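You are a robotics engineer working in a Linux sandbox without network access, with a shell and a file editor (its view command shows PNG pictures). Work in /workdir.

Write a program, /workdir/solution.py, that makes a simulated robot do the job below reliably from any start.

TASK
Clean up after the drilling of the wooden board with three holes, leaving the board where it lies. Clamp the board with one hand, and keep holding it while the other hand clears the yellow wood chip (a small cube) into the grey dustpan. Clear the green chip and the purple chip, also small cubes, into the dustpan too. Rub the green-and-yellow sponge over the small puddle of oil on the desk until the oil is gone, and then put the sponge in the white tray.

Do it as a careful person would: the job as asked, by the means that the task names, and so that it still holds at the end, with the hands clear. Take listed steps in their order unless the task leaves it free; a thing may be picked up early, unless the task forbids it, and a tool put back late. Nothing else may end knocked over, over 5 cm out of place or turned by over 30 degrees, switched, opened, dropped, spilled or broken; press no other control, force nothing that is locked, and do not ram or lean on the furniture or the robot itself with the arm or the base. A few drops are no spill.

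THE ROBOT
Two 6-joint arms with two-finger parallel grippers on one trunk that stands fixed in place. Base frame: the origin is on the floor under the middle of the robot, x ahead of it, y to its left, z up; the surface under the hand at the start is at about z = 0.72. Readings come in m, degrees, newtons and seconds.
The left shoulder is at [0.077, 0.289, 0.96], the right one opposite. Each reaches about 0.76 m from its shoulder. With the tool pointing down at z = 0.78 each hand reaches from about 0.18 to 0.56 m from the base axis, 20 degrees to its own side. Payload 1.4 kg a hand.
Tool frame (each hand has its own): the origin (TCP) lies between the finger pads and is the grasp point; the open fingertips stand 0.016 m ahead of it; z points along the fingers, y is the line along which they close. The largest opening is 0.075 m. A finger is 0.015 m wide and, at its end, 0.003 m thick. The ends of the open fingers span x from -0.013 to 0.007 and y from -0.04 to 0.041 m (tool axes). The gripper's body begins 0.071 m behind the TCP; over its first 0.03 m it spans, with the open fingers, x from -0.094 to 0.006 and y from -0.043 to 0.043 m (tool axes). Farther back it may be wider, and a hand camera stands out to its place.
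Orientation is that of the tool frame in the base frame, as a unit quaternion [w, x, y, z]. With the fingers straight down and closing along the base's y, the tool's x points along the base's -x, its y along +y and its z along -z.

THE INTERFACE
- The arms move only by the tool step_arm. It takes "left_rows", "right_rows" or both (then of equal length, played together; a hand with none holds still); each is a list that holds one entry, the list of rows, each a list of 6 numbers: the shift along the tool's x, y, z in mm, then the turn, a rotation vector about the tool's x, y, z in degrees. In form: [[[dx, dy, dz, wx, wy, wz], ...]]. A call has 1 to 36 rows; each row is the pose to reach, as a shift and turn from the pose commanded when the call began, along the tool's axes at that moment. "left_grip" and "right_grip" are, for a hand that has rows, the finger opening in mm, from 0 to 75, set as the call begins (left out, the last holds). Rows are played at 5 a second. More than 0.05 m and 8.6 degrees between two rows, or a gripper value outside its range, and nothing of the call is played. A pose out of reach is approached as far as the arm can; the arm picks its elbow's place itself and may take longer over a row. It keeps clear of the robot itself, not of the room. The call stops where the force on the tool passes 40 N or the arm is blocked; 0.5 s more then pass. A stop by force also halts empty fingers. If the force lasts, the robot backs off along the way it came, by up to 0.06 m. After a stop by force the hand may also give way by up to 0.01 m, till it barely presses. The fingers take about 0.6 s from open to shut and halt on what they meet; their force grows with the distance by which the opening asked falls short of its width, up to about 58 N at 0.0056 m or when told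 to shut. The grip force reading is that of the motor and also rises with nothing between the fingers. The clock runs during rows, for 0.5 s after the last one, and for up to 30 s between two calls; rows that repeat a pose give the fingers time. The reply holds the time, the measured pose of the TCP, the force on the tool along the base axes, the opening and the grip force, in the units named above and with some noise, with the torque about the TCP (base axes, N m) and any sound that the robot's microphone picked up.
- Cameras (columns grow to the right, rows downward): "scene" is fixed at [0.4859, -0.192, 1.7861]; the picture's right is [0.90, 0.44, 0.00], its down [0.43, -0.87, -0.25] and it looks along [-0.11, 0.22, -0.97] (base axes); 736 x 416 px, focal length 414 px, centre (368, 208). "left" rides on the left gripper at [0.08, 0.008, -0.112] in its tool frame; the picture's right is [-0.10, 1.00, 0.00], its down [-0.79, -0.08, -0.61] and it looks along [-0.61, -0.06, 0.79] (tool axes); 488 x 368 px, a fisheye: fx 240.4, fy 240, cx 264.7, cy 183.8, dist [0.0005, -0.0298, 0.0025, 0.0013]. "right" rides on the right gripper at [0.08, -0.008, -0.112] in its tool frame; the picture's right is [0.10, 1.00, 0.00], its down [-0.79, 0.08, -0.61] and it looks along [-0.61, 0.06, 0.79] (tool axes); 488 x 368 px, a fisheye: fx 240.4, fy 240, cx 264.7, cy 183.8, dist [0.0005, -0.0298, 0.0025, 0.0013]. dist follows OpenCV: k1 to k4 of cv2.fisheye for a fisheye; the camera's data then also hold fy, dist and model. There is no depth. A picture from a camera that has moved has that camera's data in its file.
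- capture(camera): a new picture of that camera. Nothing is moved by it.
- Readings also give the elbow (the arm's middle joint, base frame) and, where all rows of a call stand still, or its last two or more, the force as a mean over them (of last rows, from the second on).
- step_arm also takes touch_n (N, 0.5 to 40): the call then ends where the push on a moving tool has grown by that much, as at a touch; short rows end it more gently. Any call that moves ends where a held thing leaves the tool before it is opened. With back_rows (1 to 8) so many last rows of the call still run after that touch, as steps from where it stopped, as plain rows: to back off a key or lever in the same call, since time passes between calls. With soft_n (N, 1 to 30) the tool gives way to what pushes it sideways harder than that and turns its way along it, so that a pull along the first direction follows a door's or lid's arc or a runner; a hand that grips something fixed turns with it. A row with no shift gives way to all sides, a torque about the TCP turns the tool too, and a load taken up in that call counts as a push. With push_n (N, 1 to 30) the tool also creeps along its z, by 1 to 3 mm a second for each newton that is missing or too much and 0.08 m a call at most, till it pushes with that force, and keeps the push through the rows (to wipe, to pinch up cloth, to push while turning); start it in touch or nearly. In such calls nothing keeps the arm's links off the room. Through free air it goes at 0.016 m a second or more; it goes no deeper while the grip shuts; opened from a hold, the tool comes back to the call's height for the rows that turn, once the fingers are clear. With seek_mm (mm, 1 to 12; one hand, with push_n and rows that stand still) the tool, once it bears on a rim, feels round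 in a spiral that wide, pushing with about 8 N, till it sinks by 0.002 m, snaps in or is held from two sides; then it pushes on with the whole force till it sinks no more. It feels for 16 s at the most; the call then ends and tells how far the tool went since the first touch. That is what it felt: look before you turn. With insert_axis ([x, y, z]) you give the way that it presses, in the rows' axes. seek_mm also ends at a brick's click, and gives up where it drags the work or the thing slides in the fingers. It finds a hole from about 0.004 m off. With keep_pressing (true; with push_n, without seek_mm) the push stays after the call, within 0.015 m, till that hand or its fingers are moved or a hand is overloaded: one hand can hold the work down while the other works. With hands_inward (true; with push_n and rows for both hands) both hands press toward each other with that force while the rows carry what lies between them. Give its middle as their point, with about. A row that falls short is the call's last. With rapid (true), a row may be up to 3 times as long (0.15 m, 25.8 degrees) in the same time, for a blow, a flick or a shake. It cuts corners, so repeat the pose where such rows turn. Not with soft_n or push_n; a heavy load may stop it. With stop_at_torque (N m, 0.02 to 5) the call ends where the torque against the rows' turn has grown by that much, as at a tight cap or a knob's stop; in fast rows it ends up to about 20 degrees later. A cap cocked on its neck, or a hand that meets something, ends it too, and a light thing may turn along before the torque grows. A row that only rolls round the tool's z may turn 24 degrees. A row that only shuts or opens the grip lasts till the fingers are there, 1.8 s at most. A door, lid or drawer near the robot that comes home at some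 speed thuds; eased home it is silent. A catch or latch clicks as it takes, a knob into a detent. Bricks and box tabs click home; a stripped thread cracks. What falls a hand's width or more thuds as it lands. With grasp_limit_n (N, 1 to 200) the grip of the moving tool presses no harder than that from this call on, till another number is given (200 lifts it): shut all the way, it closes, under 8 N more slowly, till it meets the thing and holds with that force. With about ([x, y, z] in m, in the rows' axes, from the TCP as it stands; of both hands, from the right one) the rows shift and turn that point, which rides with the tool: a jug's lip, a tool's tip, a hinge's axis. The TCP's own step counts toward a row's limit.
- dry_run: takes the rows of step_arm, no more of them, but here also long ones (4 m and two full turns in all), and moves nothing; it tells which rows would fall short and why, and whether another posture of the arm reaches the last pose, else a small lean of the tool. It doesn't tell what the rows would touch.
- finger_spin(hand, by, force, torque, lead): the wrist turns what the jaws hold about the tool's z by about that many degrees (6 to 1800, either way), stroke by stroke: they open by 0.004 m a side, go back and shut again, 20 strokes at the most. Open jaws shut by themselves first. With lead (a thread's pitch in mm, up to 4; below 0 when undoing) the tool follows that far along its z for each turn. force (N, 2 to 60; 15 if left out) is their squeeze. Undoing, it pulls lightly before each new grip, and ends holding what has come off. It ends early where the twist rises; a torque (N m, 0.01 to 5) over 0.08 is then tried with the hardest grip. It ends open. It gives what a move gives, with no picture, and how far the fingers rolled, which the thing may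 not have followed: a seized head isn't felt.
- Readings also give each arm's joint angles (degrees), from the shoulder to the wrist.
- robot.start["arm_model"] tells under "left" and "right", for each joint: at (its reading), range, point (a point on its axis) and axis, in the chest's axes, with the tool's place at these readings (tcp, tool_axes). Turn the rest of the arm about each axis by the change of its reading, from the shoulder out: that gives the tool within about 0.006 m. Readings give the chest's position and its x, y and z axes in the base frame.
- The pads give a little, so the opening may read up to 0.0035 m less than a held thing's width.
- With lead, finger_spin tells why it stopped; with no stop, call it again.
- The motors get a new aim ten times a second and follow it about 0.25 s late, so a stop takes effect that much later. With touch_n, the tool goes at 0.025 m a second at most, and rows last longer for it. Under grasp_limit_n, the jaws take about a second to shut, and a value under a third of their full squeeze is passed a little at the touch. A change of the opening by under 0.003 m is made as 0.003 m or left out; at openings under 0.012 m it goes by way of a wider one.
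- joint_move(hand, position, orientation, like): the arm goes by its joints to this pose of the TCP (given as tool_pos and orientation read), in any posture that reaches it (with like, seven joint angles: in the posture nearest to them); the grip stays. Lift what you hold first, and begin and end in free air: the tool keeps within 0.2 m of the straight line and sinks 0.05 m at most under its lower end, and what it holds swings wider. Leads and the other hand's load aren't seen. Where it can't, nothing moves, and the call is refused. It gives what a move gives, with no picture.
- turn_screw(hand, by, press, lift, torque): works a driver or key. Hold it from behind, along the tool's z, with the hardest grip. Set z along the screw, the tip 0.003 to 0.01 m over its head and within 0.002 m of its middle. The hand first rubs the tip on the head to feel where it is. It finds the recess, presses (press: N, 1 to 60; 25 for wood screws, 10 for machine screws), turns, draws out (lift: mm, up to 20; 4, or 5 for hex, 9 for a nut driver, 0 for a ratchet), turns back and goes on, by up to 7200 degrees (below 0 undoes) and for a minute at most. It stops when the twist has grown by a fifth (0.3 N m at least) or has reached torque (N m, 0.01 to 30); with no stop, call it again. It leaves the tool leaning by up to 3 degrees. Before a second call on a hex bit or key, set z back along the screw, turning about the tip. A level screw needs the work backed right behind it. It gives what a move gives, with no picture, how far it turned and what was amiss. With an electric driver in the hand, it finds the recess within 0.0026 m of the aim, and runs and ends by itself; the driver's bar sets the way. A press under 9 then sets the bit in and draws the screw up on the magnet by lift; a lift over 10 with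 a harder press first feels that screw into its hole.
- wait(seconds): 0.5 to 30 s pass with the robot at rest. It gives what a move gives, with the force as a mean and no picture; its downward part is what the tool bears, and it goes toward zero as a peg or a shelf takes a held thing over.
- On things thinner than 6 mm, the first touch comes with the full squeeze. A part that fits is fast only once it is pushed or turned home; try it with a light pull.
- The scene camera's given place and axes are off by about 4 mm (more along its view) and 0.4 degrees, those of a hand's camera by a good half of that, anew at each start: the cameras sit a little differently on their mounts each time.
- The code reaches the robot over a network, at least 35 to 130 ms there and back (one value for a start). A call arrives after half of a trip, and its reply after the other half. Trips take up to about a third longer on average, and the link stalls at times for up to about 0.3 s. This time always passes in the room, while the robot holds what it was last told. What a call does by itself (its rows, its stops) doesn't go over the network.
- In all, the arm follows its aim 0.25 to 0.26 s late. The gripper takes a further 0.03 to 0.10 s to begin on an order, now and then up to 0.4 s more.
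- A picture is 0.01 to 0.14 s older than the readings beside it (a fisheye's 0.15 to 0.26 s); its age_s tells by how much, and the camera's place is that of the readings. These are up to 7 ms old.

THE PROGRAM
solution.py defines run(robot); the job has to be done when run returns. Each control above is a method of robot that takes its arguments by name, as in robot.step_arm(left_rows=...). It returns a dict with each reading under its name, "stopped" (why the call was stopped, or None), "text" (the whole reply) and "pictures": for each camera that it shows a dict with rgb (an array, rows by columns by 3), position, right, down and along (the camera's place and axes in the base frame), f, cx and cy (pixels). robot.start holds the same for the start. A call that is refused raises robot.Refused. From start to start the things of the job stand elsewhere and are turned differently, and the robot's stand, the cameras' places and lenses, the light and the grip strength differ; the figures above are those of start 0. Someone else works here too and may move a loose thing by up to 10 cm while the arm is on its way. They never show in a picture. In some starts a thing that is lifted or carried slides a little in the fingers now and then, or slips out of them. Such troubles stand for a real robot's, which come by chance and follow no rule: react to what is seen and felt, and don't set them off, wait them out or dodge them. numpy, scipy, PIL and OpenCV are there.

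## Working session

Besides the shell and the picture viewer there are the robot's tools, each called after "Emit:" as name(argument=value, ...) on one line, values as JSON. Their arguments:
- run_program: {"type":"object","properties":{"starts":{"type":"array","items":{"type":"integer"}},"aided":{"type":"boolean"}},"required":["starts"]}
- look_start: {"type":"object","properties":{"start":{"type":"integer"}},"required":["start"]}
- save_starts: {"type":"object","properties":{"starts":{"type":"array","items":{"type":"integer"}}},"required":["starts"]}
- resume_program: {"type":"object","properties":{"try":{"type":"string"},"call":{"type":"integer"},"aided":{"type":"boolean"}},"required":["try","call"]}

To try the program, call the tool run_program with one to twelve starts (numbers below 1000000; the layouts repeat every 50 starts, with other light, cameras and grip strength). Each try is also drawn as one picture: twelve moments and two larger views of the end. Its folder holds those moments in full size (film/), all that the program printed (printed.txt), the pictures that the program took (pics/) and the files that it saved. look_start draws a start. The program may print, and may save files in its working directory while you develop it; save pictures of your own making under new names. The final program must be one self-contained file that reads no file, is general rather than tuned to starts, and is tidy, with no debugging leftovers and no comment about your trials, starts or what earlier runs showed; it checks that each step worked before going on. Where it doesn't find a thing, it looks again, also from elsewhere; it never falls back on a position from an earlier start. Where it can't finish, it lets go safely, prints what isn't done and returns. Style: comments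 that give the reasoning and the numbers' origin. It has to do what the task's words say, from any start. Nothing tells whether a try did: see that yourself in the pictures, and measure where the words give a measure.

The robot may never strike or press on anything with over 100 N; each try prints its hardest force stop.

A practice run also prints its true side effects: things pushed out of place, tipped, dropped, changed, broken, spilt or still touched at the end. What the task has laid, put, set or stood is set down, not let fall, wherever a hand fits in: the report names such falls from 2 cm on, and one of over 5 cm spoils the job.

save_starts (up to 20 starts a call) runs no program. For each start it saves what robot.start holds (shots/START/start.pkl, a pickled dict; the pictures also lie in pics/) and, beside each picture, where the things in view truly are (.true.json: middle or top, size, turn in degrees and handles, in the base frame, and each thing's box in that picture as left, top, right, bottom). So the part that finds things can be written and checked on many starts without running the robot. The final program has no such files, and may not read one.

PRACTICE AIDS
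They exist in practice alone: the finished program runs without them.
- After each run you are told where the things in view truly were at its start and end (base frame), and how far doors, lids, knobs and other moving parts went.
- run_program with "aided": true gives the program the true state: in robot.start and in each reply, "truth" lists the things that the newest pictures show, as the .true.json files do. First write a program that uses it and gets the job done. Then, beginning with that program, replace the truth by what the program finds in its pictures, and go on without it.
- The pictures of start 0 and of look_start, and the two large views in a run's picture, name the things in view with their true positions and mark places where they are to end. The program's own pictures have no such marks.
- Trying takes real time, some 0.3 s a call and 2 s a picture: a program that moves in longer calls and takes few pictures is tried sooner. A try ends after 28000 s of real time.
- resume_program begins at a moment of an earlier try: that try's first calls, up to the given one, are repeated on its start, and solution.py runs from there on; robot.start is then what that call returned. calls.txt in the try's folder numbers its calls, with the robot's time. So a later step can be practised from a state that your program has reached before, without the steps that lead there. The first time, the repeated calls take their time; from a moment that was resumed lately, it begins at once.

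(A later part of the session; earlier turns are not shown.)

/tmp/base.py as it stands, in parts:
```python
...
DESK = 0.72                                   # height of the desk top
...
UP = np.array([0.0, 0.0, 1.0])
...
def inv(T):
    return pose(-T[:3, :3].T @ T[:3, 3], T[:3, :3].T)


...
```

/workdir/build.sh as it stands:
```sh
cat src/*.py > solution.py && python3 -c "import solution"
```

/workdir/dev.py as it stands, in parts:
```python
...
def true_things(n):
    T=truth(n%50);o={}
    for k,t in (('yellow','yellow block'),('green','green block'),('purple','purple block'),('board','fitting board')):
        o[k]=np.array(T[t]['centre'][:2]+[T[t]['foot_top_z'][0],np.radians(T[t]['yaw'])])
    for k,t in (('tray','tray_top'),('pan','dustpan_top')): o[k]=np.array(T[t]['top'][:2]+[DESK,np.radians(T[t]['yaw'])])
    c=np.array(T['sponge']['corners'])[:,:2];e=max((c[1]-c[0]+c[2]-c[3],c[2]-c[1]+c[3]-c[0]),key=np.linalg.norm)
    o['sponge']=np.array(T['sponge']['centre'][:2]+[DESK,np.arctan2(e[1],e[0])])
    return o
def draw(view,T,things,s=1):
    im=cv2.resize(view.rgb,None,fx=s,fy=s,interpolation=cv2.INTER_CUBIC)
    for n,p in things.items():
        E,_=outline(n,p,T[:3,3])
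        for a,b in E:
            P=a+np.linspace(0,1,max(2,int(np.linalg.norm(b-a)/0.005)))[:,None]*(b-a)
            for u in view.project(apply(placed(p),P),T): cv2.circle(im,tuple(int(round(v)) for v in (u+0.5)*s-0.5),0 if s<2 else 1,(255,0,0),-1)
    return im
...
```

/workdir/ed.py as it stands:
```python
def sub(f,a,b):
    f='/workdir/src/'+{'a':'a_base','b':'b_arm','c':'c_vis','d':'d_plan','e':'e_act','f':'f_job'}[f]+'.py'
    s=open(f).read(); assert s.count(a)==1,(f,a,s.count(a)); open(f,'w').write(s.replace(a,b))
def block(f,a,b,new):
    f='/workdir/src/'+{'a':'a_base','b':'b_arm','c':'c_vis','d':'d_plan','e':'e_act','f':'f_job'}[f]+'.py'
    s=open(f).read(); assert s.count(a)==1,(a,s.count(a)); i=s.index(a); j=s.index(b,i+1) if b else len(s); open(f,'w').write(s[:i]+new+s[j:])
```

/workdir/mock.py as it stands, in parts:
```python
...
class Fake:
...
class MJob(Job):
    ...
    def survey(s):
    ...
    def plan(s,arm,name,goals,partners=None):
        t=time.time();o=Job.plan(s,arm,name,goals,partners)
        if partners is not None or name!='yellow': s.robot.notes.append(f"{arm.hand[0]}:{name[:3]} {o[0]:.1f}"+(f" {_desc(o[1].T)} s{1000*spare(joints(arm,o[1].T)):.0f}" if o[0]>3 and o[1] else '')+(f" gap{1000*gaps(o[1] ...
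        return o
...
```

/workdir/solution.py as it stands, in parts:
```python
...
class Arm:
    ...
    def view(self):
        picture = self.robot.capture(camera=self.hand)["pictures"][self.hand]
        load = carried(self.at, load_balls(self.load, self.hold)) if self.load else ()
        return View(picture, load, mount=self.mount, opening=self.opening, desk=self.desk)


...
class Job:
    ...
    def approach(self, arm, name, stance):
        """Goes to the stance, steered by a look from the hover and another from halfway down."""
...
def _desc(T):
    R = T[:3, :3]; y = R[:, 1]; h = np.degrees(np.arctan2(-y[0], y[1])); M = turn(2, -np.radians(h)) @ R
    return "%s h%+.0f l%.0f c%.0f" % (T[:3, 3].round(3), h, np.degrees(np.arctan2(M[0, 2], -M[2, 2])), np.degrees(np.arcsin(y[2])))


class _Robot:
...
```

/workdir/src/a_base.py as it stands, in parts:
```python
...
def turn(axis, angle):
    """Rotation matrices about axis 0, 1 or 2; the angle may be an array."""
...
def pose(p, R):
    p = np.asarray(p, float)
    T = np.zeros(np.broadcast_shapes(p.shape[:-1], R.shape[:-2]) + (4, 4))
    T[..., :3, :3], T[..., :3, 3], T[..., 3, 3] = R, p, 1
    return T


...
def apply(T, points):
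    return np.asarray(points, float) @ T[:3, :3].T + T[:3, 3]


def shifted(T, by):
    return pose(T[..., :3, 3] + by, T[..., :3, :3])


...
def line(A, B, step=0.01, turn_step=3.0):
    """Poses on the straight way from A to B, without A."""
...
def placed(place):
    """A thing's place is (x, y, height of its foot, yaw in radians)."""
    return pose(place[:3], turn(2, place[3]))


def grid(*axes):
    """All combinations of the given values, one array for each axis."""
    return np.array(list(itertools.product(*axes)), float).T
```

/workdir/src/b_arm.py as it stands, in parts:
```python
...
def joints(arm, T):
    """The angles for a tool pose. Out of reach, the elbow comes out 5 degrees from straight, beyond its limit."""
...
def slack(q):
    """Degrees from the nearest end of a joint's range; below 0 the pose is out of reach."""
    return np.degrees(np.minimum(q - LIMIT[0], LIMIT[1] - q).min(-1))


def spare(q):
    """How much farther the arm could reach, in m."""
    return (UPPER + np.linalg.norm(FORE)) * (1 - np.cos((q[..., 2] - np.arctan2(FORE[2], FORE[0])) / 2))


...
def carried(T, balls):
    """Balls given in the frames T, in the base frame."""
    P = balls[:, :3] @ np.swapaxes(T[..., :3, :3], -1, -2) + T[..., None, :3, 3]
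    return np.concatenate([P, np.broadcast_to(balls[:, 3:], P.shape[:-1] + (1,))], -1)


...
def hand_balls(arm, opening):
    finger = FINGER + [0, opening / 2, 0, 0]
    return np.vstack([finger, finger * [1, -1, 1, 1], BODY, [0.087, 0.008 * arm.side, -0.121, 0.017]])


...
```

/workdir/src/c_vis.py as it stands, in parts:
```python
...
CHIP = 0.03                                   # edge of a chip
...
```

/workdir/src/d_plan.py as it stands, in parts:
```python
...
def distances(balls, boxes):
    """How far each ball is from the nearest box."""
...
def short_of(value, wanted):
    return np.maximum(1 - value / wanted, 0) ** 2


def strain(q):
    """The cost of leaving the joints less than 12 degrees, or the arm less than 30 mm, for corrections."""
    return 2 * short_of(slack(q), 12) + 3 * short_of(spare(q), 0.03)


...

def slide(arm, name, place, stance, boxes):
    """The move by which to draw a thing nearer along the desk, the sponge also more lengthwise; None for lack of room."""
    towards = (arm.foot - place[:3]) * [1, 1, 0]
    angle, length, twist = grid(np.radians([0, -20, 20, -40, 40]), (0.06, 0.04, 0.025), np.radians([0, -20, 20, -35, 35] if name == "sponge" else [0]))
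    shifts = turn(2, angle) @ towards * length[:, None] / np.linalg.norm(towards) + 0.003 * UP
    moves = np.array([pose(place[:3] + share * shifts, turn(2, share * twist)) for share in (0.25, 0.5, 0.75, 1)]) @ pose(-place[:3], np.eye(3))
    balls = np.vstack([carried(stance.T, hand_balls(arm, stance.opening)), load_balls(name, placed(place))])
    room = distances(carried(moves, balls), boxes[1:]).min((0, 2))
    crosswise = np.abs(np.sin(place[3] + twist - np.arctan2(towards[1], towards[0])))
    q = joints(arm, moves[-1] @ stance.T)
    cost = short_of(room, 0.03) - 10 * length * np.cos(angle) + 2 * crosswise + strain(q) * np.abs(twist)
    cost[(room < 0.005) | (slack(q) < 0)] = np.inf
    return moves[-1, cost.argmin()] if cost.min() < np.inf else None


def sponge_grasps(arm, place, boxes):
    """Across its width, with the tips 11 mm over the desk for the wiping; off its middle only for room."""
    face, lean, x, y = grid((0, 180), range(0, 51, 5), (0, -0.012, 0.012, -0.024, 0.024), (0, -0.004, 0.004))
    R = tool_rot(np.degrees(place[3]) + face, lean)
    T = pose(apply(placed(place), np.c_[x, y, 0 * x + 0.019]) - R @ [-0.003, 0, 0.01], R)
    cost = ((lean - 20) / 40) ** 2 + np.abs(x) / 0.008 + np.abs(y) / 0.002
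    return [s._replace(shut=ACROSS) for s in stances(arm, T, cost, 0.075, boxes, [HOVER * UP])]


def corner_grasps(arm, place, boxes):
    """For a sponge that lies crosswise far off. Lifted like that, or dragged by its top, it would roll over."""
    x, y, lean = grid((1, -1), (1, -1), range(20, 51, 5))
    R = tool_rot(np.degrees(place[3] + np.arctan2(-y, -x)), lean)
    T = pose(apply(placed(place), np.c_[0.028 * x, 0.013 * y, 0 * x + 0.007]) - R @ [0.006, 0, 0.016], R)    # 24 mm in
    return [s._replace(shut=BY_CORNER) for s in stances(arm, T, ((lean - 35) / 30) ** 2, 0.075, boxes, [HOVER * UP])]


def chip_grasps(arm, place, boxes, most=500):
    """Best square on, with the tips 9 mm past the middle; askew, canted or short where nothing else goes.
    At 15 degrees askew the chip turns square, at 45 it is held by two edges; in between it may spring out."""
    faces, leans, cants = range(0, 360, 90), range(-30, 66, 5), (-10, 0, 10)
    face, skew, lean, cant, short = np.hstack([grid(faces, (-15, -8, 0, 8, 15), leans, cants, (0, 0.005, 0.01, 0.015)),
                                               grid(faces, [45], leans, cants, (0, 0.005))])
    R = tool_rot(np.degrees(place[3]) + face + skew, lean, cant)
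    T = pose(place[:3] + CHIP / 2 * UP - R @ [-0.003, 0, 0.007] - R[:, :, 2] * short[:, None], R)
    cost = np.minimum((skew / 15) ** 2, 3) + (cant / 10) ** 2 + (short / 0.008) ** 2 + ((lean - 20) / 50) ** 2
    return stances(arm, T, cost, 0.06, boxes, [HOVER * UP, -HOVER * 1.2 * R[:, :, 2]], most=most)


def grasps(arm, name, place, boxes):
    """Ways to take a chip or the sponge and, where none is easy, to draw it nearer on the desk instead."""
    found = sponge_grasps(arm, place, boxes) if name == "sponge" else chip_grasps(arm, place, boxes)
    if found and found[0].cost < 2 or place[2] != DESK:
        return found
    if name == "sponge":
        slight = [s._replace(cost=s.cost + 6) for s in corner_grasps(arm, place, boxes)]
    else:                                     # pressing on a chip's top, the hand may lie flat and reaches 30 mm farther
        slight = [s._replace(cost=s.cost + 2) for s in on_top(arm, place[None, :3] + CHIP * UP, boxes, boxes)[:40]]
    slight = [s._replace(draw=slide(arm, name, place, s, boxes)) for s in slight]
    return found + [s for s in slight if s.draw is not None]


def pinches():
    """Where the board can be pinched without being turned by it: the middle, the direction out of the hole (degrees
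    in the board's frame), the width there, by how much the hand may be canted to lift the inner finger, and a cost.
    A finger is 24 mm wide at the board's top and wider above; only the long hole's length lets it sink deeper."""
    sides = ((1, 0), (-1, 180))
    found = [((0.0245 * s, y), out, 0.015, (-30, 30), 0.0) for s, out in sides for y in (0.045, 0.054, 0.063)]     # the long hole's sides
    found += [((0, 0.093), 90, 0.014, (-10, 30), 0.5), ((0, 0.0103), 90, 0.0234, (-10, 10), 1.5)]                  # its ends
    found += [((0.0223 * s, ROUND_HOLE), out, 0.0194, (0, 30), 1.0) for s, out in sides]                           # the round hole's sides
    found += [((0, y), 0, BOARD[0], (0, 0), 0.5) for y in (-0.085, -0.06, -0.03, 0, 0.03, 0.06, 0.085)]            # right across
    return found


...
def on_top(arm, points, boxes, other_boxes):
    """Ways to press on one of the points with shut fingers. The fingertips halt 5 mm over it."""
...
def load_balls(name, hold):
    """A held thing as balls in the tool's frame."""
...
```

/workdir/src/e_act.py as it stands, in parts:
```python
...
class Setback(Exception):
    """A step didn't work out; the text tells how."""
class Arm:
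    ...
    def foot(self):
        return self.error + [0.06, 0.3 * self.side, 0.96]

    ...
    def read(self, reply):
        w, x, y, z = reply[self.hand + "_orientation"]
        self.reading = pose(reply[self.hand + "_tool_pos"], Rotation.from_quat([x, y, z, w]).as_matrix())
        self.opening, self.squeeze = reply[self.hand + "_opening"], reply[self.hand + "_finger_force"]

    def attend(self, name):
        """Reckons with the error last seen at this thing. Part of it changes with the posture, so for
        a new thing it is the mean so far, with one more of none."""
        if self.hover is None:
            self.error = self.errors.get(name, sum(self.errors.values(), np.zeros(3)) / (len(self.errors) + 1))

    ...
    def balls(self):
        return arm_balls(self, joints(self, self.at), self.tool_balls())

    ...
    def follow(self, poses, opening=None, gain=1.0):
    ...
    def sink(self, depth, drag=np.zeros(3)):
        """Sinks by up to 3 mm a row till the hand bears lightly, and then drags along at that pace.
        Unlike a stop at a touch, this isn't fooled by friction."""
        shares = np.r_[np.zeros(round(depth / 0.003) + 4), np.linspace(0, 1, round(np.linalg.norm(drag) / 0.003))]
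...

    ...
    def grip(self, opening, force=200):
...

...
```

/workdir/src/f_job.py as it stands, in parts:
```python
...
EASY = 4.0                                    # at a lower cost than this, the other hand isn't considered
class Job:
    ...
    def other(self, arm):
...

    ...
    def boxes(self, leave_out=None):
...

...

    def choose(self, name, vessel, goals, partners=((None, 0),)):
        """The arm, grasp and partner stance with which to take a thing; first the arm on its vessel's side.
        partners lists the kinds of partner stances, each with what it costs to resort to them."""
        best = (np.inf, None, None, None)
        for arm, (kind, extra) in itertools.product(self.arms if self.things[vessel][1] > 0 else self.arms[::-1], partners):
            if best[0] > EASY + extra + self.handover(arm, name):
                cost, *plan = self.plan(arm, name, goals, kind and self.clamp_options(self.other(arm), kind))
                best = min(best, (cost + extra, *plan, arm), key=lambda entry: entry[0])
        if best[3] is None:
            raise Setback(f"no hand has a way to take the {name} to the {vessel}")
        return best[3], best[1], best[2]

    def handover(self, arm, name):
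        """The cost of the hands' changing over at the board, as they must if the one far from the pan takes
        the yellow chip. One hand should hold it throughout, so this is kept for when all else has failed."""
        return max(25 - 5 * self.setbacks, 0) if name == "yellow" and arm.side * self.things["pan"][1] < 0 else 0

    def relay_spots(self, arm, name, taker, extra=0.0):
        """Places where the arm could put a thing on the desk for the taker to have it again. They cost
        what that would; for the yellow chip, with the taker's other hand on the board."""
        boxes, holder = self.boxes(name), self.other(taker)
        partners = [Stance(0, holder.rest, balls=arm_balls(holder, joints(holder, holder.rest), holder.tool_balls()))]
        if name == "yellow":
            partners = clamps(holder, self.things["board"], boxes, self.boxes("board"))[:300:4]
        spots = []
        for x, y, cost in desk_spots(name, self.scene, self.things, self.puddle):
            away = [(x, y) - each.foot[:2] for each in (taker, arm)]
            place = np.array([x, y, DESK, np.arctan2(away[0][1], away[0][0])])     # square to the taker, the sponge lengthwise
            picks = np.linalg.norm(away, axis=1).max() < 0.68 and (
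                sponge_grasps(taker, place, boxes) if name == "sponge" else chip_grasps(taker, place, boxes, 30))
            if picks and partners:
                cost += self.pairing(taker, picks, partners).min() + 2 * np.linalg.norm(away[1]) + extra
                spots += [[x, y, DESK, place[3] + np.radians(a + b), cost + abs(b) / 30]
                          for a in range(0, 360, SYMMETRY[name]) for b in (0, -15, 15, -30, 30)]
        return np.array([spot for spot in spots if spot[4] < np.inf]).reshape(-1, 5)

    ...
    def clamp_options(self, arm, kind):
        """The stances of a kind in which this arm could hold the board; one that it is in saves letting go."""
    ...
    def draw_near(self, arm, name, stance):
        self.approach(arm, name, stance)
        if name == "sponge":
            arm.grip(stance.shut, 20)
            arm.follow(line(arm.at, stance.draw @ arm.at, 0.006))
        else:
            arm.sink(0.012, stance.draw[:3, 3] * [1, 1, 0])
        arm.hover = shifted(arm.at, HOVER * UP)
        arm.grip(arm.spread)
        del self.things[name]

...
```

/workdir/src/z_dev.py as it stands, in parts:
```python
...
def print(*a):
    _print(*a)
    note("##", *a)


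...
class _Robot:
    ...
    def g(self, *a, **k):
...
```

```bash
cd /workdir && cat > t84.py <<'E'
import sys
exec(open('mock.py').read().split("if __name__")[0])
for n in range(50):
    r=Fake(n);r.notes=[];j=MJob(r);j.truth=true_things(n);j.b0=j.balls();j.survey();del j.things['yellow']
    for nm in ('green','purple'):
        out=[];c0=0
        for arm in j.arms:
            p=j.things[nm];g=chip_grasps(arm,p,j.boxes(nm));d=on_top(arm,p[None,:3]+CHIP*UP,j.boxes(nm),j.boxes(nm))
            s=f"{arm.hand[0]} d{np.linalg.norm(p[:2]-arm.foot[:2])*1000:.0f} "
            if g: s+=f"{g[0].cost:.1f} s{1000*spare(joints(arm,g[0].T)):.0f} sh{1000*apply(inv(g[0].T),p[:3]+CHIP/2*UP)[2]-7:.0f} "
            if d: s+=f"drag {d[0].cost:.1f} s{1000*spare(joints(arm,d[0].T)):.0f}"
            out.append(s)
            if arm.side>0: c0=g[0].cost if g else 99
        if c0>2: print(n,nm,j.things[nm][:2].round(2),' | '.join(out))
E
export OMP_NUM_THREADS=1 OPENBLAS_NUM_THREADS=1; python t84.py
```

```text
2 purple [ 0.61 -0.09] l d670 3.8 s18 sh10 drag 0.9 s61 | r d586 0.6 s37 sh5 drag 0.1 s47
3 purple [ 0.64 -0.04] l d670 4.1 s29 sh5 drag 0.9 s65 | r d631 0.8 s27 sh5 drag 0.5 s26
10 purple [ 0.6  -0.08] l d662 4.2 s16 sh10 drag 0.8 s27 | r d582 0.4 s38 sh5 drag 0.1 s50
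11 purple [ 0.61 -0.04] l d645 3.8 s13 sh5 drag 0.7 s41 | r d610 1.9 s20 sh5 drag 0.2 s46
12 purple [ 0.66 -0.03] l d684 5.2 s14 sh-0 drag 0.9 s50 | r d657 2.4 s10 sh5 drag 0.7 s33
13 purple [ 0.72 -0.02] l d731 drag 2.3 s30 | r d715 7.9 s8 sh10 drag 1.2 s21
16 purple [ 0.64 -0.03] l d668 5.7 s6 sh10 drag 0.9 s67 | r d638 1.1 s22 sh5 drag 0.7 s35
19 purple [ 0.64 -0.06] l d686 8.8 s6 sh15 drag 0.9 s50 | r d633 1.2 s32 sh5 drag 0.7 s42
22 purple [0.68 0.11] l d649 3.4 s21 sh5 drag 0.7 s32 | r d744 drag 1.7 s21
24 purple [0.68 0.02] l d677 5.3 s8 sh5 drag 0.9 s60 | r d694 10.5 s3 sh15 drag 0.9 s39
25 purple [ 0.66 -0.04] l d693 4.2 s15 sh10 drag 0.9 s42 | r d658 1.1 s29 sh5 drag 0.7 s32
27 purple [0.74 0.08] l d716 8.8 s8 sh15 drag 1.2 s21 | r d779 
28 purple [ 0.63 -0.06] l d673 4.1 s10 sh5 drag 0.9 s61 | r d621 0.6 s44 sh5 drag 0.2 s36
30 purple [ 0.69 -0.11] l d747 drag 1.9 s18 | r d656 1.4 s29 sh5 drag 0.7 s33
32 purple [ 0.59 -0.02] l d623 4.2 s19 sh-0 drag 0.2 s33 | r d601 3.5 s23 sh10 drag 0.1 s39
33 purple [0.71 0.15] l d672 2.8 s17 sh5 drag 0.9 s35 | r d792 
36 purple [ 0.65 -0.01] l d662 6.6 s27 sh5 drag 0.8 s26 | r d657 9.1 s16 sh5 drag 0.7 s32
38 purple [0.64 0.02] l d649 2.1 s33 sh5 drag 0.7 s39 | r d664 3.4 s17 sh-0 drag 0.9 s70
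39 purple [ 0.69 -0.01] l d699 7.0 s6 sh5 drag 0.9 s38 | r d692 7.2 s13 sh5 drag 0.9 s40
43 purple [0.72 0.04] l d712 7.8 s7 sh10 drag 1.0 s25 | r d744 drag 1.7 s21
44 purple [0.65 0.12] l d620 5.2 s9 sh10 drag 0.2 s37 | r d729 drag 2.6 s8
46 purple [ 0.63 -0.06] l d673 4.9 s20 sh5 drag 0.9 s36 | r d621 0.7 s25 sh5 drag 0.2 s36
49 purple [ 0.65 -0.08] l d701 9.3 s22 sh15 drag 0.9 s33 | r d627 2.2 s20 sh5 drag 0.3 s30
```

```bash
cd /workdir && python - <<'E'
from ed import *
block('d','def slide(','def sponge_grasps','')
block('d','def grasps(','def pinches','''def firm_grasps(arm, name, place, boxes, most=500):
    return sponge_grasps(arm, place, boxes) if name == "sponge" else chip_grasps(arm, place, boxes, most)


def draws(arm, name, place, boxes):
    """Ways to draw a thing nearer along the desk, the sponge also more lengthwise; the cost of then taking it
    is included. Pressing on a chip's top, the hand may lie flat and reaches 30 mm farther than with a grip."""
    holds = corner_grasps(arm, place, boxes) if name == "sponge" else on_top(arm, place[None, :3] + CHIP * UP, boxes, boxes)[:40]
    if not holds:
        return []
    towards = (arm.foot - place[:3]) * [1, 1, 0]
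    angle, length, twist = grid(np.radians([0, -20, 20, -40, 40]), (0.08, 0.06, 0.04, 0.025), np.radians([0, -20, 20, -35, 35] if name == "sponge" else [0]))
    shifts = turn(2, angle) @ towards * length[:, None] / np.linalg.norm(towards)
    moves = np.array([pose(place[:3] + share * shifts, turn(2, share * twist)) for share in (0.25, 0.5, 0.75, 1)]) @ pose(-place[:3], np.eye(3))
    then = [firm_grasps(arm, name, place + [*shift, by], boxes, 1) for shift, by in zip(shifts, twist)]
    effort = np.minimum([options[0].cost if options else 9 for options in then], 9 - 30 * length * np.cos(angle)) + 3 * length
    found = []
    for hold in holds:
        balls = np.vstack([carried(hold.T, hand_balls(arm, hold.opening)), load_balls(name, placed(place))])
        room = distances(carried(moves, balls), boxes[1:]).min((0, 2))
        q = joints(arm, moves[-1] @ hold.T)
        cost = np.where((room > 0.005) & (slack(q) > 0), effort + 2 * short_of(room, 0.03) + strain(q) * np.abs(twist), np.inf)
        found.append(hold._replace(cost=hold.cost + cost.min() + (5 if name == "sponge" else 2), draw=moves[-1, cost.argmin()]))
    return [stance for stance in found if stance.cost < np.inf]


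def grasps(arm, name, place, boxes):
    """Ways to take a chip or the sponge and, where none is easy, to draw it nearer first."""
    found = firm_grasps(arm, name, place, boxes)
    return found if found and found[0].cost < 2.5 or place[2] != DESK else found + draws(arm, name, place, boxes)


''')
sub('d','def chip_grasps(arm, place, boxes, most=500):','def chip_grasps(arm, place, boxes, most):')
sub('f','''.max() < 0.68 and (
                sponge_grasps(taker, place, boxes) if name == "sponge" else chip_grasps(taker, place, boxes, 30))''','''.max() < 0.68 and firm_grasps(taker, name, place, boxes, 30)''')
sub('f','arm.follow(line(arm.at, stance.draw @ arm.at, 0.006))','arm.follow(line(arm.at, shifted(stance.draw @ arm.at, 0.003 * UP), 0.006))')
sub('f','arm.sink(0.012, stance.draw[:3, 3] * [1, 1, 0])','arm.sink(0.012, stance.draw[:3, 3])')
block('f','    def choose(','    def handover','''    def choose(self, name, vessel, goals, partners=((None, 0),)):
        """The arm, grasp and partner stance with which to take a thing; first the arm on its vessel's side.
        partners lists the kinds of partner stances, each with what it costs to resort to them."""
        best = (np.inf, None, None, None)
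        near, far = self.arms if self.things[vessel][1] > 0 else self.arms[::-1]
        for arm, (kind, extra) in itertools.product((near, far), partners):
            if best[0] > EASY + extra + self.handover(arm, name):
                cost, pick, partner = self.plan(arm, name, goals, kind and self.clamp_options(self.other(arm), kind))
                if arm is far and pick and pick.draw is not None:          # that takes it away from the vessel
                    cost += 6
                best = min(best, (cost + extra, arm, pick, partner), key=lambda entry: entry[0])
        if best[1] is None:
            raise Setback(f"no hand has a way to take the {name} to the {vessel}")
        return best[1:]

''')
E
export OMP_NUM_THREADS=1 OPENBLAS_NUM_THREADS=1; (timeout 560 python mock.py $(seq 0 2 49) > m0.txt 2>&1 &) ; timeout 560 python mock.py $(seq 1 2 49) > m1.txt 2>&1; sleep 20; cat m0.txt m1.txt | sort -n | grep -E "DRAW|Setback|Not done|@|Error|line|reach" | sed -E 's/l:yel[^|]*\|//g; s/route[^|]*\|//g; s/l:gre 0[^|]*\|//; s/  +/ /g' | cut -c1-200; cat m0.txt m1.txt | wc -l
```

```text
2 l:pur 4.2 h-30 l45 s18 | r:pur 2.4 | @[ 0.3 -0.18] | l:pur 1.1 | r:spo 1.2 | ok ['purple'] 14s
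3 l:pur 3.7 h+13 l45 c-33 s42 | DRAW 80 0 h+13 l45 c-33 | l:pur 0.7 | r:spo 1.2 | ok 7s
10 l:pur 3.5 h+70 l-0 c-35 s27 | DRAW 80 0 h+70 l-0 c-35 | l:pur 0.7 | r:spo 1.2 | ok 7s
11 l:pur 4.1 h-10 l40 s13 | r:pur 3.3 h+57 l35 s20 | @[ 0.42 -0.03] | l:pur 0.6 | r:spo 1.2 | ok ['purple'] 9s
12 l:pur 4.1 h-110 l0 c50 s30 | r:pur 3.9 h+21 l40 s10 | @[ 0.42 -0.06] | l:pur 0.6 | r:spo 1.2 | ok ['purple'] 9s
13 l:pur 7.3 h+70 l0 c-65 s30 | r:pur 4.3 h+130 l-0 c-50 s21 | DRAW 80 0 h+70 l0 c-65 | l:pur 2.4 | r:spo 3.9 h+93 l30 s11 | ok 9s
16 l:pur 3.7 h-93 l45 c33 s36 | DRAW 80 0 h-93 l45 c33 | l:pur 0.7 | r:spo 1.4 | ok 5s
19 l:pur 8.7 h+70 l0 c-50 s50 | r:pur 2.8 | @[0.45 0. ] | l:pur 0.9 | r:spo 1.2 | ok ['purple'] 8s
22 l:pur 3.4 h-110 l0 c35 s32 | DRAW 80 0 h-110 l0 c35 | l:pur 0.7 | r:spo 5.2 h+32 l35 s35 | l:spo inf | DRAW 25 -35 h+32 l35 | r:spo 2.4 | ok 3s
24 l:pur 3.7 h+33 l45 c-33 s32 | DRAW 80 0 h+33 l45 c-33 | l:pur 0.7 | r:spo 1.3 | ok 4s
25 l:pur 3.8 h-130 l0 c50 s42 | DRAW 80 0 h-130 l0 c50 | l:pur 1.2 | r:spo 5.2 h+33 l35 s45 | l:spo inf | DRAW 40 -35 h+33 l35 | r:spo 1.3 | ok 3s
27 l:pur 5.3 h-110 l0 c65 s42 | r:pur inf | DRAW 60 0 h-110 l0 c65 | l:pur 2.3 | r:spo 1.4 | ok 3s
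28 PRESS | l:pur 3.7 h+13 l45 c-33 s39 | DRAW 80 0 h+13 l45 c-33 | l:pur 0.7 | r:spo 1.2 | ok 8s
29 l:pur 0.8 | r:spo 5.1 h-38 l30 s40 | l:spo inf | DRAW 25 35 h-38 l30 | r:spo 1.5 | ok 6s
30 PRESS | l:pur 7.1 h+70 l0 c-65 s18 | r:pur 3.3 h+43 l50 s29 | @[0.42 0.09] | l:pur 0.8 | r:spo 5.2 h-40 l30 s39 | l:spo inf | DRAW 25 35 h-40 l30 | r:spo 1.8 | ok ['purple'] 11s
32 l:pur 2.9 | DRAW 60 0 h+19 l28 c-24 | l:pur 0.6 | r:spo 1.3 | ok 7s
39 PRESS | l:pur 3.9 h-130 l0 c50 s38 | DRAW 80 0 h-130 l0 c50 | l:pur 1.1 | r:spo 1.2 | ok 8s
43 l:pur 3.9 h-130 l0 c50 s25 | DRAW 80 0 h-130 l0 c50 | l:pur 1.2 | r:spo 1.2 | ok 5s
44 PRESS | l:pur 2.9 | DRAW 80 0 h+39 l28 c-24 | l:pur 0.6 | r:spo 1.4 | ok 7s
46 l:gre 2.0 | l:pur 4.0 h-73 l45 c33 s39 | DRAW 80 0 h-73 l45 c33 | l:pur 1.0 | r:spo 1.4 | ok 6s
49 l:pur 4.3 h-130 l0 c50 s33 | r:pur 3.7 h+21 l35 s20 | @[0.39 0.06] | l:pur 0.9 | r:spo 1.2 | ok ['purple'] 6s
50
```

```bash
cd /workdir && python - <<'E'
from ed import *
sub('d',' * np.cos(angle)) + 3 * length',' * np.cos(angle)) + length')
E
sh build.sh && python -c "import ast;ast.parse(open('solution.py').read())"
```

```text
(no output)
```

Emit:
run_program(starts=[627,613,622,643])

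```text
start 627: the program ran to its end; ended at 696 s after 329 calls; force stops 0; side effects: none; picture: runs/043_start627/film.png
truly, at the start (base frame, m): fitting board middle [0.613, -0.053, 0.733], turned -91.0 degrees; yellow block middle [0.543, -0.052, 0.761], turned -46.0 degrees; dustpan top [0.518, 0.274, 0.725], turned 7.0 degrees; green block middle [0.43, 0.057, 0.735], turned -43.0 degrees; purple block middle [0.741, 0.079, 0.735], turned -41.0 degrees; sponge middle [0.612, -0.142, 0.736]; tray top [0.45, -0.214, 0.724], turned 70.0 degrees; sorting tray middle [0.45, -0.214, 0.736], turned 70.0 degrees; dustpan middle [0.481, 0.27, 0.752], turned 7.0 degrees
truly, at the end (base frame, m): fitting board middle [0.613, -0.056, 0.733], turned -92.0 degrees; yellow block middle [0.489, 0.283, 0.739], turned -34.0 degrees; dustpan top [0.478, 0.28, 0.725], turned 3.0 degrees; green block middle [0.496, 0.215, 0.739], turned -90.0 degrees; purple block middle [0.731, 0.173, 0.735], turned -100.0 degrees; sponge middle [0.452, -0.208, 0.74]; tray top [0.45, -0.214, 0.724], turned 70.0 degrees; USB cable middle [0.361, 0.71, 0.722]; dustpan middle [0.44, 0.278, 0.752], turned 3.0 degrees; sorting tray middle [0.45, -0.214, 0.736], turned 70.0 degrees
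truly, parts that move: top black filing cabinet drawer slides from 0 (shut) to 415 (open) mm: 0 at the start, 0 to 0 on the way, 0 at the end
Setback: the left arm was stopped: it fell short
Setback: the left arm was stopped: it fell short
Not done: the purple chip isn't in the dustpan.

start 613: the program ran to its end; ended at 618 s after 289 calls; force stops 0; side effects: none; picture: runs/043_start613/film.png
truly, at the start (base frame, m): fitting board middle [0.522, 0.0, 0.733], turned 114.0 degrees; yellow block middle [0.586, 0.029, 0.761], turned 159.0 degrees; dustpan top [0.445, 0.226, 0.725], turned 3.0 degrees; green block middle [0.316, -0.046, 0.735], turned 68.0 degrees; purple block middle [0.718, -0.019, 0.735], turned 40.0 degrees; sponge middle [0.582, -0.203, 0.736]; tray top [0.391, -0.331, 0.724], turned -159.0 degrees; dustpan middle [0.407, 0.224, 0.752], turned 3.0 degrees; sorting tray middle [0.391, -0.331, 0.736], turned -159.0 degrees
truly, at the end (base frame, m): fitting board middle [0.488, 0.007, 0.733], turned 119.0 degrees; yellow block middle [0.448, 0.228, 0.739], turned -134.0 degrees; dustpan top [0.445, 0.226, 0.725], turned 3.0 degrees; green block middle [0.446, 0.16, 0.739], turned -179.0 degrees; purple block middle [0.442, 0.3, 0.739], turned -73.0 degrees; sponge middle [0.4, -0.325, 0.74]; tray top [0.391, -0.331, 0.724], turned -159.0 degrees; USB cable middle [0.311, 0.61, 0.722]; USB cable connector middle [0.316, 0.62, 0.723], turned 0.0 degrees; sorting tray middle [0.391, -0.331, 0.736], turned -159.0 degrees; USB cable connector middle [0.257, 0.668, 0.723], turned 180.0 degrees; dustpan middle [0.407, 0.224, 0.752], turned 3.0 degrees; ream of paper middle [0.62, 0.52, 0.746], turned 170.0 degrees
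truly, parts that move: top black filing cabinet drawer slides from 0 (shut) to 415 (open) mm: 0 at the start, 0 to 0 on the way, 0 at the end
Setback: the left arm was stopped: it fell short
Setback: the left arm was stopped: it fell short
The job is done.

start 622: the program ran to its end; ended at 672 s after 336 calls; force stops 4, the hardest at 40 N; side effects: none; picture: runs/043_start622/film.png
truly, at the start (base frame, m): fitting board middle [0.613, -0.123, 0.733], turned 103.0 degrees; yellow block middle [0.681, -0.108, 0.761], turned 148.0 degrees; dustpan top [0.596, 0.278, 0.725], turned -178.0 degrees; green block middle [0.452, -0.005, 0.735], turned -50.0 degrees; purple block middle [0.681, 0.11, 0.735], turned -56.0 degrees; sponge middle [0.668, -0.294, 0.736]; tray top [0.385, -0.29, 0.724], turned 54.0 degrees; sorting tray middle [0.385, -0.29, 0.736], turned 54.0 degrees
truly, at the end (base frame, m): fitting board middle [0.62, -0.126, 0.733], turned 101.0 degrees; yellow block middle [0.606, 0.271, 0.739], turned -166.0 degrees; dustpan top [0.596, 0.278, 0.725], turned -178.0 degrees; green block middle [0.574, 0.32, 0.739], turned -30.0 degrees; purple block middle [0.597, 0.209, 0.739], turned -90.0 degrees; sponge middle [0.392, -0.284, 0.74]; tray top [0.385, -0.29, 0.724], turned 54.0 degrees; USB cable middle [0.361, 0.66, 0.722]; sorting tray middle [0.385, -0.29, 0.736], turned 54.0 degrees
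truly, parts that move: pedestal top drawer slides from 0 (shut) to 400 (open) mm: 0 at the start, 0 to 0 on the way, 0 at the end; top black filing cabinet drawer slides from 0 (shut) to 415 (open) mm: 0 at the start, 0 to 0 on the way, 0 at the end
Setback: as the left hand sees the yellow, it can't get there this way
Setback: as the right hand sees the yellow, it can't get there this way
Setback: the hand on the board is in the way
Setback: the left arm was stopped: it fell short
Setback: the right arm was stopped: stopped in row 14 (right hand): the force on the tool passed its limit at 40 N (the readings are from after the stop); the commanded pose is now the measured one
Setback: the right arm was stopped: stopped in row 5 (right hand): the force on the tool passed its limit at 40 N (the readings are from after the stop); the commanded pose is now the measured one
Setback: the right arm was stopped: stopped in row 6 (right hand): the force on the tool passed its limit at 40 N (the readings are from after the stop); the commanded pose is now the measured one
The job is done.

start 643: the program ran to its end; ended at 523 s after 244 calls; force stops 0; side effects: none; picture: runs/043_start643/film.png
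truly, at the start (base frame, m): fitting board middle [0.572, -0.134, 0.733], turned 147.0 degrees; yellow block middle [0.61, -0.075, 0.761], turned -168.0 degrees; dustpan top [0.635, 0.248, 0.725], turned -13.0 degrees; green block middle [0.368, 0.096, 0.735], turned 32.0 degrees; purple block middle [0.722, 0.039, 0.735], turned 87.0 degrees; sponge middle [0.603, -0.326, 0.736]; tray top [0.376, -0.296, 0.724], turned -31.0 degrees; sorting tray middle [0.376, -0.296, 0.736], turned -31.0 degrees; dustpan middle [0.598, 0.257, 0.752], turned -13.0 degrees
truly, at the end (base frame, m): fitting board middle [0.57, -0.133, 0.733], turned 147.0 degrees; yellow block middle [0.631, 0.253, 0.739], turned -136.0 degrees; dustpan top [0.635, 0.248, 0.725], turned -13.0 degrees; green block middle [0.622, 0.181, 0.739], turned -16.0 degrees; purple block middle [0.636, 0.32, 0.739], turned 164.0 degrees; sponge middle [0.379, -0.295, 0.74]; tray top [0.376, -0.296, 0.724], turned -31.0 degrees; sorting tray middle [0.376, -0.296, 0.736], turned -31.0 degrees; USB cable middle [0.361, 0.66, 0.722]; USB cable connector middle [0.366, 0.669, 0.723], turned 0.0 degrees; USB cable connector middle [0.307, 0.718, 0.723], turned 180.0 degrees
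truly, parts that move: top black filing cabinet drawer slides from 0 (shut) to 415 (open) mm: 0 at the start, 0 to 0 on the way, 0 at the end
Setback: the left arm was stopped: it fell short
The job is done.
```

```bash
cd /workdir && for s in 643 627; do echo "== $s"; awk '/plan left purple/{f=1} f' runs/043_start$s/log.txt | grep -v capture | sed -E 's/^survey.*(pur\([^)]*\)).*/survey \1/' | cut -c1-150 | head -32; done
```

```text
== 643
plan left purple 3.8 0.5s pick 3.8 [0.703 0.038 0.768] h-130 l0 c50 partner 0.0 [ 0.261 -0.474  0.983] h-20 l1 c-0 gap 466
  [64] 125.4 l n33 at [0.7   0.037 0.852] e [-2.9 -0.9 -5.6] 1.1 F [-8.  3.  1.] o 0.0 g 43.0  
sight purple [ 1.8 -8.8  0. ] -0.5 dz 2.2 tilt [-0.  -0.5] share 1.00
  [66] 127.2 l n4 at [0.706 0.039 0.821] e [2.5 1.3 3.8] 0.7 F [-5.  3.  2.] o 0.0 g 42.6  
  [67] 128.3 l n1 at [0.703 0.037 0.817] e [ 0.2 -0.7 -0.7] 0.2 F [-10.   5.   2.] o 0.0 g 42.3  
  [68] 129.7 l n3 at [0.702 0.038 0.789] e [-1.4  0.7 -4.1] 0.8 F [-8.  4.  2.] o 0.0 g 42.5  
  [69] 130.8 l n1 at [0.704 0.037 0.794] e [ 0.5 -0.7  1.2] 0.5 F [ 7. -3. -3.] o 0.0 g 42.6  
sight purple [ 1.  -0.5  0. ] -0.7 dz -2.6 tilt [-0.1 -0.5] share 1.00
  [71] 132.3 l n2 at [0.701 0.038 0.765] e [-2.  -0.1 -2.2] 0.3 F [ 2.  0. -1.] o 0.0 g 42.7  
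arrived purple error [-12.   5.   3.]
  [72] 139.9 l n35 at [0.65  0.026 0.73 ]  F [ 7. -3.  1.] o 0.0 g 42.5 ['push_n'] 
  [73] 140.7 l n1 at [0.65  0.026 0.73 ]  F [ 6. -3.  1.] o 0.0 g 42.9 ['grasp_limit_n'] 
DRAWN purple [-0.08   0.002  0.   ]
  [74] 142.6 l n5 at [0.633 0.036 0.737] e [-16.8  10.  -42.5] 9.1 F [ 8. -5. -6.] o 0.0 g 42.6  it fell short
TEXT left_joint angles: [25.2, 68.4, 0.0, 76.5, -13.0, 77.1, -101.0]
## Setback: the left arm was stopped: it fell short
RECOVER 1
  [77] 152.1 l n34 at [0.253 0.47  0.985] e [-4.5 -5.1  1.3] 0.8 F [3. 1. 1.] o 0.0 g 42.5  
survey pur(0.681 0.023 0.720 34)
plan left purple 4.6 0.5s pick 4.6 [0.67  0.021 0.768] h-110 l0 c50 partner 0.0 [ 0.26  -0.473  0.983] h-21 l1 c-0 gap 433
plan right purple 3.6 2.4s pick 3.6 [0.67  0.021 0.768] h+130 l-0 c-50 partner 0.0 [0.253 0.47  0.985] h+21 l-0 c-0 gap 439
  [80] 163.3 l n33 at [0.669 0.024 0.854] e [-1.2  3.  -3.6] 0.4 F [-8.  4.  3.] o 0.0 g 42.2  
sight purple [0.4 5.8 0. ] 1.1 dz 1.8 tilt [0.3 0.1] share 1.00
  [82] 165.1 l n4 at [0.67 0.02 0.82] e [ 0.4 -0.2  2.2] 0.2 F [-2.  1.  3.] o 0.0 g 42.3  
  [83] 166.6 l n3 at [0.67  0.02  0.791] e [ 0.5 -0.6 -1.6] 0.3 F [ 1. -0.  1.] o 0.0 g 42.4  
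sight purple [ 1.9 -1.1  0. ] 0.4 dz -0.5 tilt [0.2 0.3] share 1.00
  [85] 167.9 l n2 at [0.669 0.02  0.767] e [-0.7 -0.4 -0.5] 0.2 F [-6.  3.  3.] o 0.0 g 42.3  
arrived purple error [-14.   1.   5.]
  [86] 175.7 l n35 at [0.626 0.041 0.73 ]  F [ 4. -2.  3.] o 0.0 g 42.1 ['push_n'] 
  [87] 176.5 l n1 at [0.626 0.041 0.73 ]  F [ 4. -2.  3.] o 0.0 g 42.1 ['grasp_limit_n'] 
DRAWN purple [-0.073  0.033  0.   ]
  [88] 178.3 l n5 at [0.608 0.05  0.739] e [-17.6   8.5 -41.3] 8.2 F [ 3. -2. -4.] o 0.0 g 42.9  it fell short
== 627
plan left purple 5.8 0.5s pick 5.8 [0.731 0.081 0.764] h-130 l0 c65 partner 0.0 [ 0.271 -0.475  0.99 ] h-20 l0 c-0 gap 493
plan right purple inf 0.0s None None
  [59] 112.4 l n30 at [0.731 0.082 0.85 ] e [-0.4  1.1 -4.1] 0.4 F [-6.  2.  2.] o 0.0 g 44.4  
sight purple [-2.7 -4.7  0. ] -1.8 dz 9.0 tilt [-0.1 -1.1] share 1.00
  [61] 114.2 l n4 at [0.732 0.08  0.817] e [ 0.6 -0.6  2.1] 0.3 F [-8.  3.  4.] o 0.0 g 44.3  
  [62] 115.6 l n3 at [0.73  0.082 0.788] e [-1.1  0.7 -1.4] 0.4 F [-5.  1.  1.] o 0.0 g 44.5  
sight purple [ 2.3 -2.4  0. ] 0.4 dz -0.6 tilt [-0.6 -0.6] share 1.00
  [64] 116.7 l n1 at [0.733 0.082 0.791] e [1.6 1.4 1.9] 0.3 F [-6.  2.  2.] o 0.0 g 44.4  
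  [65] 118.1 l n3 at [0.731 0.081 0.762] e [-0.7 -0.1 -2. ] 0.4 F [-6.  2.  3.] o 0.0 g 44.7  
arrived purple error [-4.  4. 13.]
  [66] 126.0 l n35 at [0.694 0.054 0.744]  F [7. 2. 6.] o 0.0 g 44.0 ['push_n'] 
  [67] 126.8 l n1 at [0.694 0.054 0.744]  F [7. 1. 7.] o 0.0 g 44.6 ['grasp_limit_n'] 
DRAWN purple [-0.074 -0.03   0.   ]
  [68] 128.6 l n5 at [0.666 0.046 0.733] e [-28.5  -8.  -61.3] 8.4 F [ 2. -1. -4.] o 0.0 g 43.8  it fell short
TEXT left_joint angles: [22.3, 76.7, 0.0, 76.3, -35.0, 73.3, -97.7]
## Setback: the left arm was stopped: it fell short
RECOVER 1
  [71] 138.0 l n34 at [0.273 0.475 0.993] e [6.6 1.7 0.3] 0.8 F [2. 2. 1.] o 0.0 g 44.7  
survey pur(0.733 0.066 0.720 46)
plan left purple 5.5 0.4s pick 5.5 [0.723 0.072 0.768] h+90 l0 c-50 partner 0.0 [ 0.27  -0.472  0.988] h-20 l0 c-0 gap 482
plan right purple inf 0.0s None None
  [74] 145.9 l n29 at [0.718 0.071 0.855] e [-4.7 -1.3 -2.3] 0.8 F [-13.   5.   2.] o 0.0 g 44.6  
sight purple [-5.6  7.1  0. ] -2.2 dz 0.8 tilt [-1.1 -0.4] share 1.00
  [76] 147.7 l n4 at [0.725 0.073 0.82 ] e [2.2 1.2 2.4] 0.4 F [-0.  0.  3.] o 0.0 g 45.0  
  [77] 149.1 l n3 at [0.722 0.071 0.791] e [-1.4 -0.8 -1.3] 0.4 F [-4.  2.  1.] o 0.0 g 44.3  
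sight purple [ 3.9 -1.6  0. ] 1.5 dz -0.9 tilt [-1.1 -1.3] share 1.00
  [79] 150.2 l n1 at [0.724 0.073 0.792] e [ 0.8  1.  -0.9] 0.7 F [-6.  4.  2.] o 0.0 g 44.4  
  [80] 151.7 l n3 at [0.723 0.071 0.769] e [-0.2 -1.5  1.5] 0.4 F [-6.  2.  2.] o 0.0 g 44.4  
arrived purple error [-2. -2. 13.]
  [81] 159.2 l n35 at [0.709 0.12  0.73 ]  F [ 4. -3.  1.] o 0.0 g 44.6 ['push_n'] 
  [82] 160.1 l n1 at [0.709 0.12  0.73 ]  F [ 6. -3.  1.] o 0.0 g 44.6 ['grasp_limit_n'] 
DRAWN purple [-0.041  0.069  0.   ]
```

```bash
cd /workdir && cat > devsrc/drag.py <<'E'


# ---- DEV ONLY: drag experiment
def run(robot):
    j = Job(_Robot(robot))
    j.survey()
    arm = j.arms[0]
    for k, (ahead, depth) in enumerate(VARIANTS):
        name = "purple"
        p = j.things[name].copy()
        arm.attend(name)
        u = (p[:3] - arm.foot) * [1, 1, 0]; u /= np.linalg.norm(u)
        opts = [s for s in on_top(arm, p[None, :3] + CHIP * UP + ahead * u, j.boxes(name), j.boxes(name)) if -s.T[2, 2] < 0.7 and s.T[:2, 2] @ u[:2] > 0.7]
        if not opts:
            print("no stance", ahead); continue
        st = opts[0]
        j.approach(arm, name, st)
        T = shifted(arm.at, st.T[:3, 3] - arm.at[:3, 3] - (0.005 + depth) * UP)
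        way = line(arm.at, T, 0.004) + line(T, shifted(T, -0.04 * u), 0.005)
        arm.follow(way)
        e = (arm.at - way[-1])[:3, 3]
        arm.view()
        arm.follow(line(way[-1], shifted(way[-1], 0.06 * UP)))
        arm.hover = None
        del j.things[name]
        j.survey()
        d = j.things[name] - p
        print(f"ahead {ahead} depth {depth} {_desc(st.T)}: along {-1000 * d[:3] @ u:.0f} across {1000 * np.cross(u, d[:3])[2]:.0f} turned {(np.degrees(d[3]) + 45) % 90 - 45:.0f} e {(1000 * e).round()}")


VARIANTS = ((0.0, 0.008), (0.012, 0.008), (0.022, 0.012))
E
cat src/*.py devsrc/drag.py > solution.py
```

```text
(no output)
```

Emit:
run_program(starts=[643,627])

```text
start 643: the program ran to its end; ended at 89 s after 43 calls; force stops 0; side effects: none; picture: runs/044_start643/film.png
truly, at the start (base frame, m): fitting board middle [0.572, -0.134, 0.733], turned 147.0 degrees; yellow block middle [0.61, -0.075, 0.761], turned -168.0 degrees; dustpan top [0.635, 0.248, 0.725], turned -13.0 degrees; green block middle [0.368, 0.096, 0.735], turned 32.0 degrees; purple block middle [0.722, 0.039, 0.735], turned 87.0 degrees; sponge middle [0.603, -0.326, 0.736]; tray top [0.376, -0.296, 0.724], turned -31.0 degrees; sorting tray middle [0.376, -0.296, 0.736], turned -31.0 degrees; dustpan middle [0.598, 0.257, 0.752], turned -13.0 degrees
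truly, at the end (base frame, m): fitting board middle [0.572, -0.134, 0.733], turned 147.0 degrees; yellow block middle [0.61, -0.075, 0.761], turned -168.0 degrees; dustpan top [0.635, 0.248, 0.725], turned -13.0 degrees; green block middle [0.368, 0.096, 0.735], turned 32.0 degrees; purple block middle [0.678, 0.057, 0.735], turned 82.0 degrees; sponge middle [0.603, -0.326, 0.736]; tray top [0.376, -0.296, 0.724], turned -31.0 degrees; sorting tray middle [0.376, -0.296, 0.736], turned -31.0 degrees; USB cable middle [0.361, 0.66, 0.722]; USB cable connector middle [0.366, 0.669, 0.723], turned 0.0 degrees; USB cable connector middle [0.307, 0.718, 0.723], turned 180.0 degrees
ahead 0.0 depth 0.008 [0.702 0.038 0.768] h-130 l0 c50: along 4 across 0 turned -0 e [-1. -1.  1.]
ahead 0.012 depth 0.008 [0.708 0.037 0.764] h-130 l0 c65: along 11 across 1 turned -3 e [ 4. -2.  9.]
ahead 0.022 depth 0.012 [0.707 0.037 0.764] h-130 l0 c65: along 32 across -0 turned -5 e [ 6. -3. 12.]

start 627: the program ran to its end; ended at 84 s after 42 calls; force stops 0; side effects: none; picture: runs/044_start627/film.png
truly, at the start (base frame, m): fitting board middle [0.613, -0.053, 0.733], turned -91.0 degrees; yellow block middle [0.543, -0.052, 0.761], turned -46.0 degrees; dustpan top [0.518, 0.274, 0.725], turned 7.0 degrees; green block middle [0.43, 0.057, 0.735], turned -43.0 degrees; purple block middle [0.741, 0.079, 0.735], turned -41.0 degrees; sponge middle [0.612, -0.142, 0.736]; tray top [0.45, -0.214, 0.724], turned 70.0 degrees; sorting tray middle [0.45, -0.214, 0.736], turned 70.0 degrees; dustpan middle [0.481, 0.27, 0.752], turned 7.0 degrees
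truly, at the end (base frame, m): fitting board middle [0.613, -0.053, 0.733], turned -91.0 degrees; yellow block middle [0.543, -0.052, 0.761], turned -46.0 degrees; dustpan top [0.518, 0.274, 0.725], turned 7.0 degrees; green block middle [0.43, 0.057, 0.735], turned -43.0 degrees; purple block middle [0.719, 0.086, 0.735], turned -44.0 degrees; sponge middle [0.612, -0.142, 0.736]; tray top [0.45, -0.214, 0.724], turned 70.0 degrees; sorting tray middle [0.45, -0.214, 0.736], turned 70.0 degrees; dustpan middle [0.481, 0.27, 0.752], turned 7.0 degrees
ahead 0.0 depth 0.008 [0.731 0.081 0.764] h-130 l0 c65: along 1 across -0 turned -0 e [2. 0. 1.]
ahead 0.012 depth 0.008 [0.742 0.077 0.764] h-130 l0 c65: along 5 across 0 turned -1 e [ 5. -1.  8.]
ahead 0.022 depth 0.012 [0.747 0.075 0.764] h-130 l0 c65: along 18 across -0 turned -3 e [ 6. -0. 12.]
```

```bash
cd /workdir && awk '/plan left purple/{f=1} f' runs/042_start577/log.txt | grep -v capture | sed -E 's/^survey.*(pur\([^)]*\)).*/survey \1/' | cut -c1-130 | grep -v "^  \[.* n[2-9] \| n[1-9][0-9] " | head -30; echo; grep -l "DRAWN purple" runs/03[3-9]*/log.txt runs/04[0-2]*/log.txt | while read f; do echo -n "${f:5:12} "; grep -B14 "DRAWN purple" $f | grep "grasp_limit" | grep -v "o 5[0-9]\|o 6[0-9]" | sed -E 's/.* o ([0-9.]+) .*/\1/' | tr '\n' ' '; echo -n "; "; done
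```

```text
plan left purple 9.2 0.1s pick 8.3 [0.723 0.09  0.745] h-40 l55 c10 partner 0.0 [ 0.27  -0.47   0.981] h-20 l1 c0 gap 495
plan right purple inf 0.0s None None
sight purple [ 8.  -0.2  0. ] -1.3 dz 12.1 tilt [-1.  -1.7] share 1.00
## Setback: as the left hand sees the purple, it can't get there this way
RECOVER 1
survey pur(0.745 0.078 0.720 50)
plan left purple 12.0 0.1s pick 10.3 [0.729 0.09  0.745] h-40 l55 c10 partner 0.0 [ 0.27  -0.47   0.981] h-20 l1 c0 gap 495
plan right purple inf 0.0s None None
sight purple [ 1.8 -0.4  0. ] -1.7 dz 12.8 tilt [-1.  -1.7] share 1.00
RECOVER 2
survey pur(0.747 0.078 0.720 50)
plan left purple 13.3 0.2s pick 12.4 [0.727 0.093 0.749] h-48 l57 c20 partner 0.0 [ 0.269 -0.47   0.981] h-20 l1 c0 gap 495
plan right purple inf 0.0s None None
sight purple [ 0.2 -0.4  0. ] -1.2 dz 13.4 tilt [-1.  -1.4] share 1.00
  [88] 168.6 l n1 at [0.73  0.092 0.788] e [ 1.8 -1.   2. ] 0.3 F [-3.  0.  1.] o 60.3 g 0.0  
sight purple [1.9 3.1 0. ] 0.1 dz -0.6 tilt [0.1 0. ] share 1.00
arrived purple
  [92] 175.6 l n1 at [0.732 0.097 0.734]  F [ 1. -1.  1.] o 0.0 g 43.5 ['grasp_limit_n'] 
  [94] 179.8 l n1 at [0.7  0.12 0.74]  F [ 1. -1. -0.] o 60.0 g 0.1 ['grasp_limit_n'] 
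DRAWN purple
survey pur(0.763 0.061 0.720 63)
plan left purple inf 0.0s None None
plan right purple inf 0.0s None None
## Setback: no hand has a way to take the purple to the pan
RECOVER 3
survey pur(0.762 0.061 0.720 63)
plan left purple inf 0.0s None None
plan right purple inf 0.0s None None
RECOVER 4
survey pur(0.763 0.060 0.720 63)

040_start513 29.6 ; 042_start562 29.6 ; 042_start577 0.0 ; 
```

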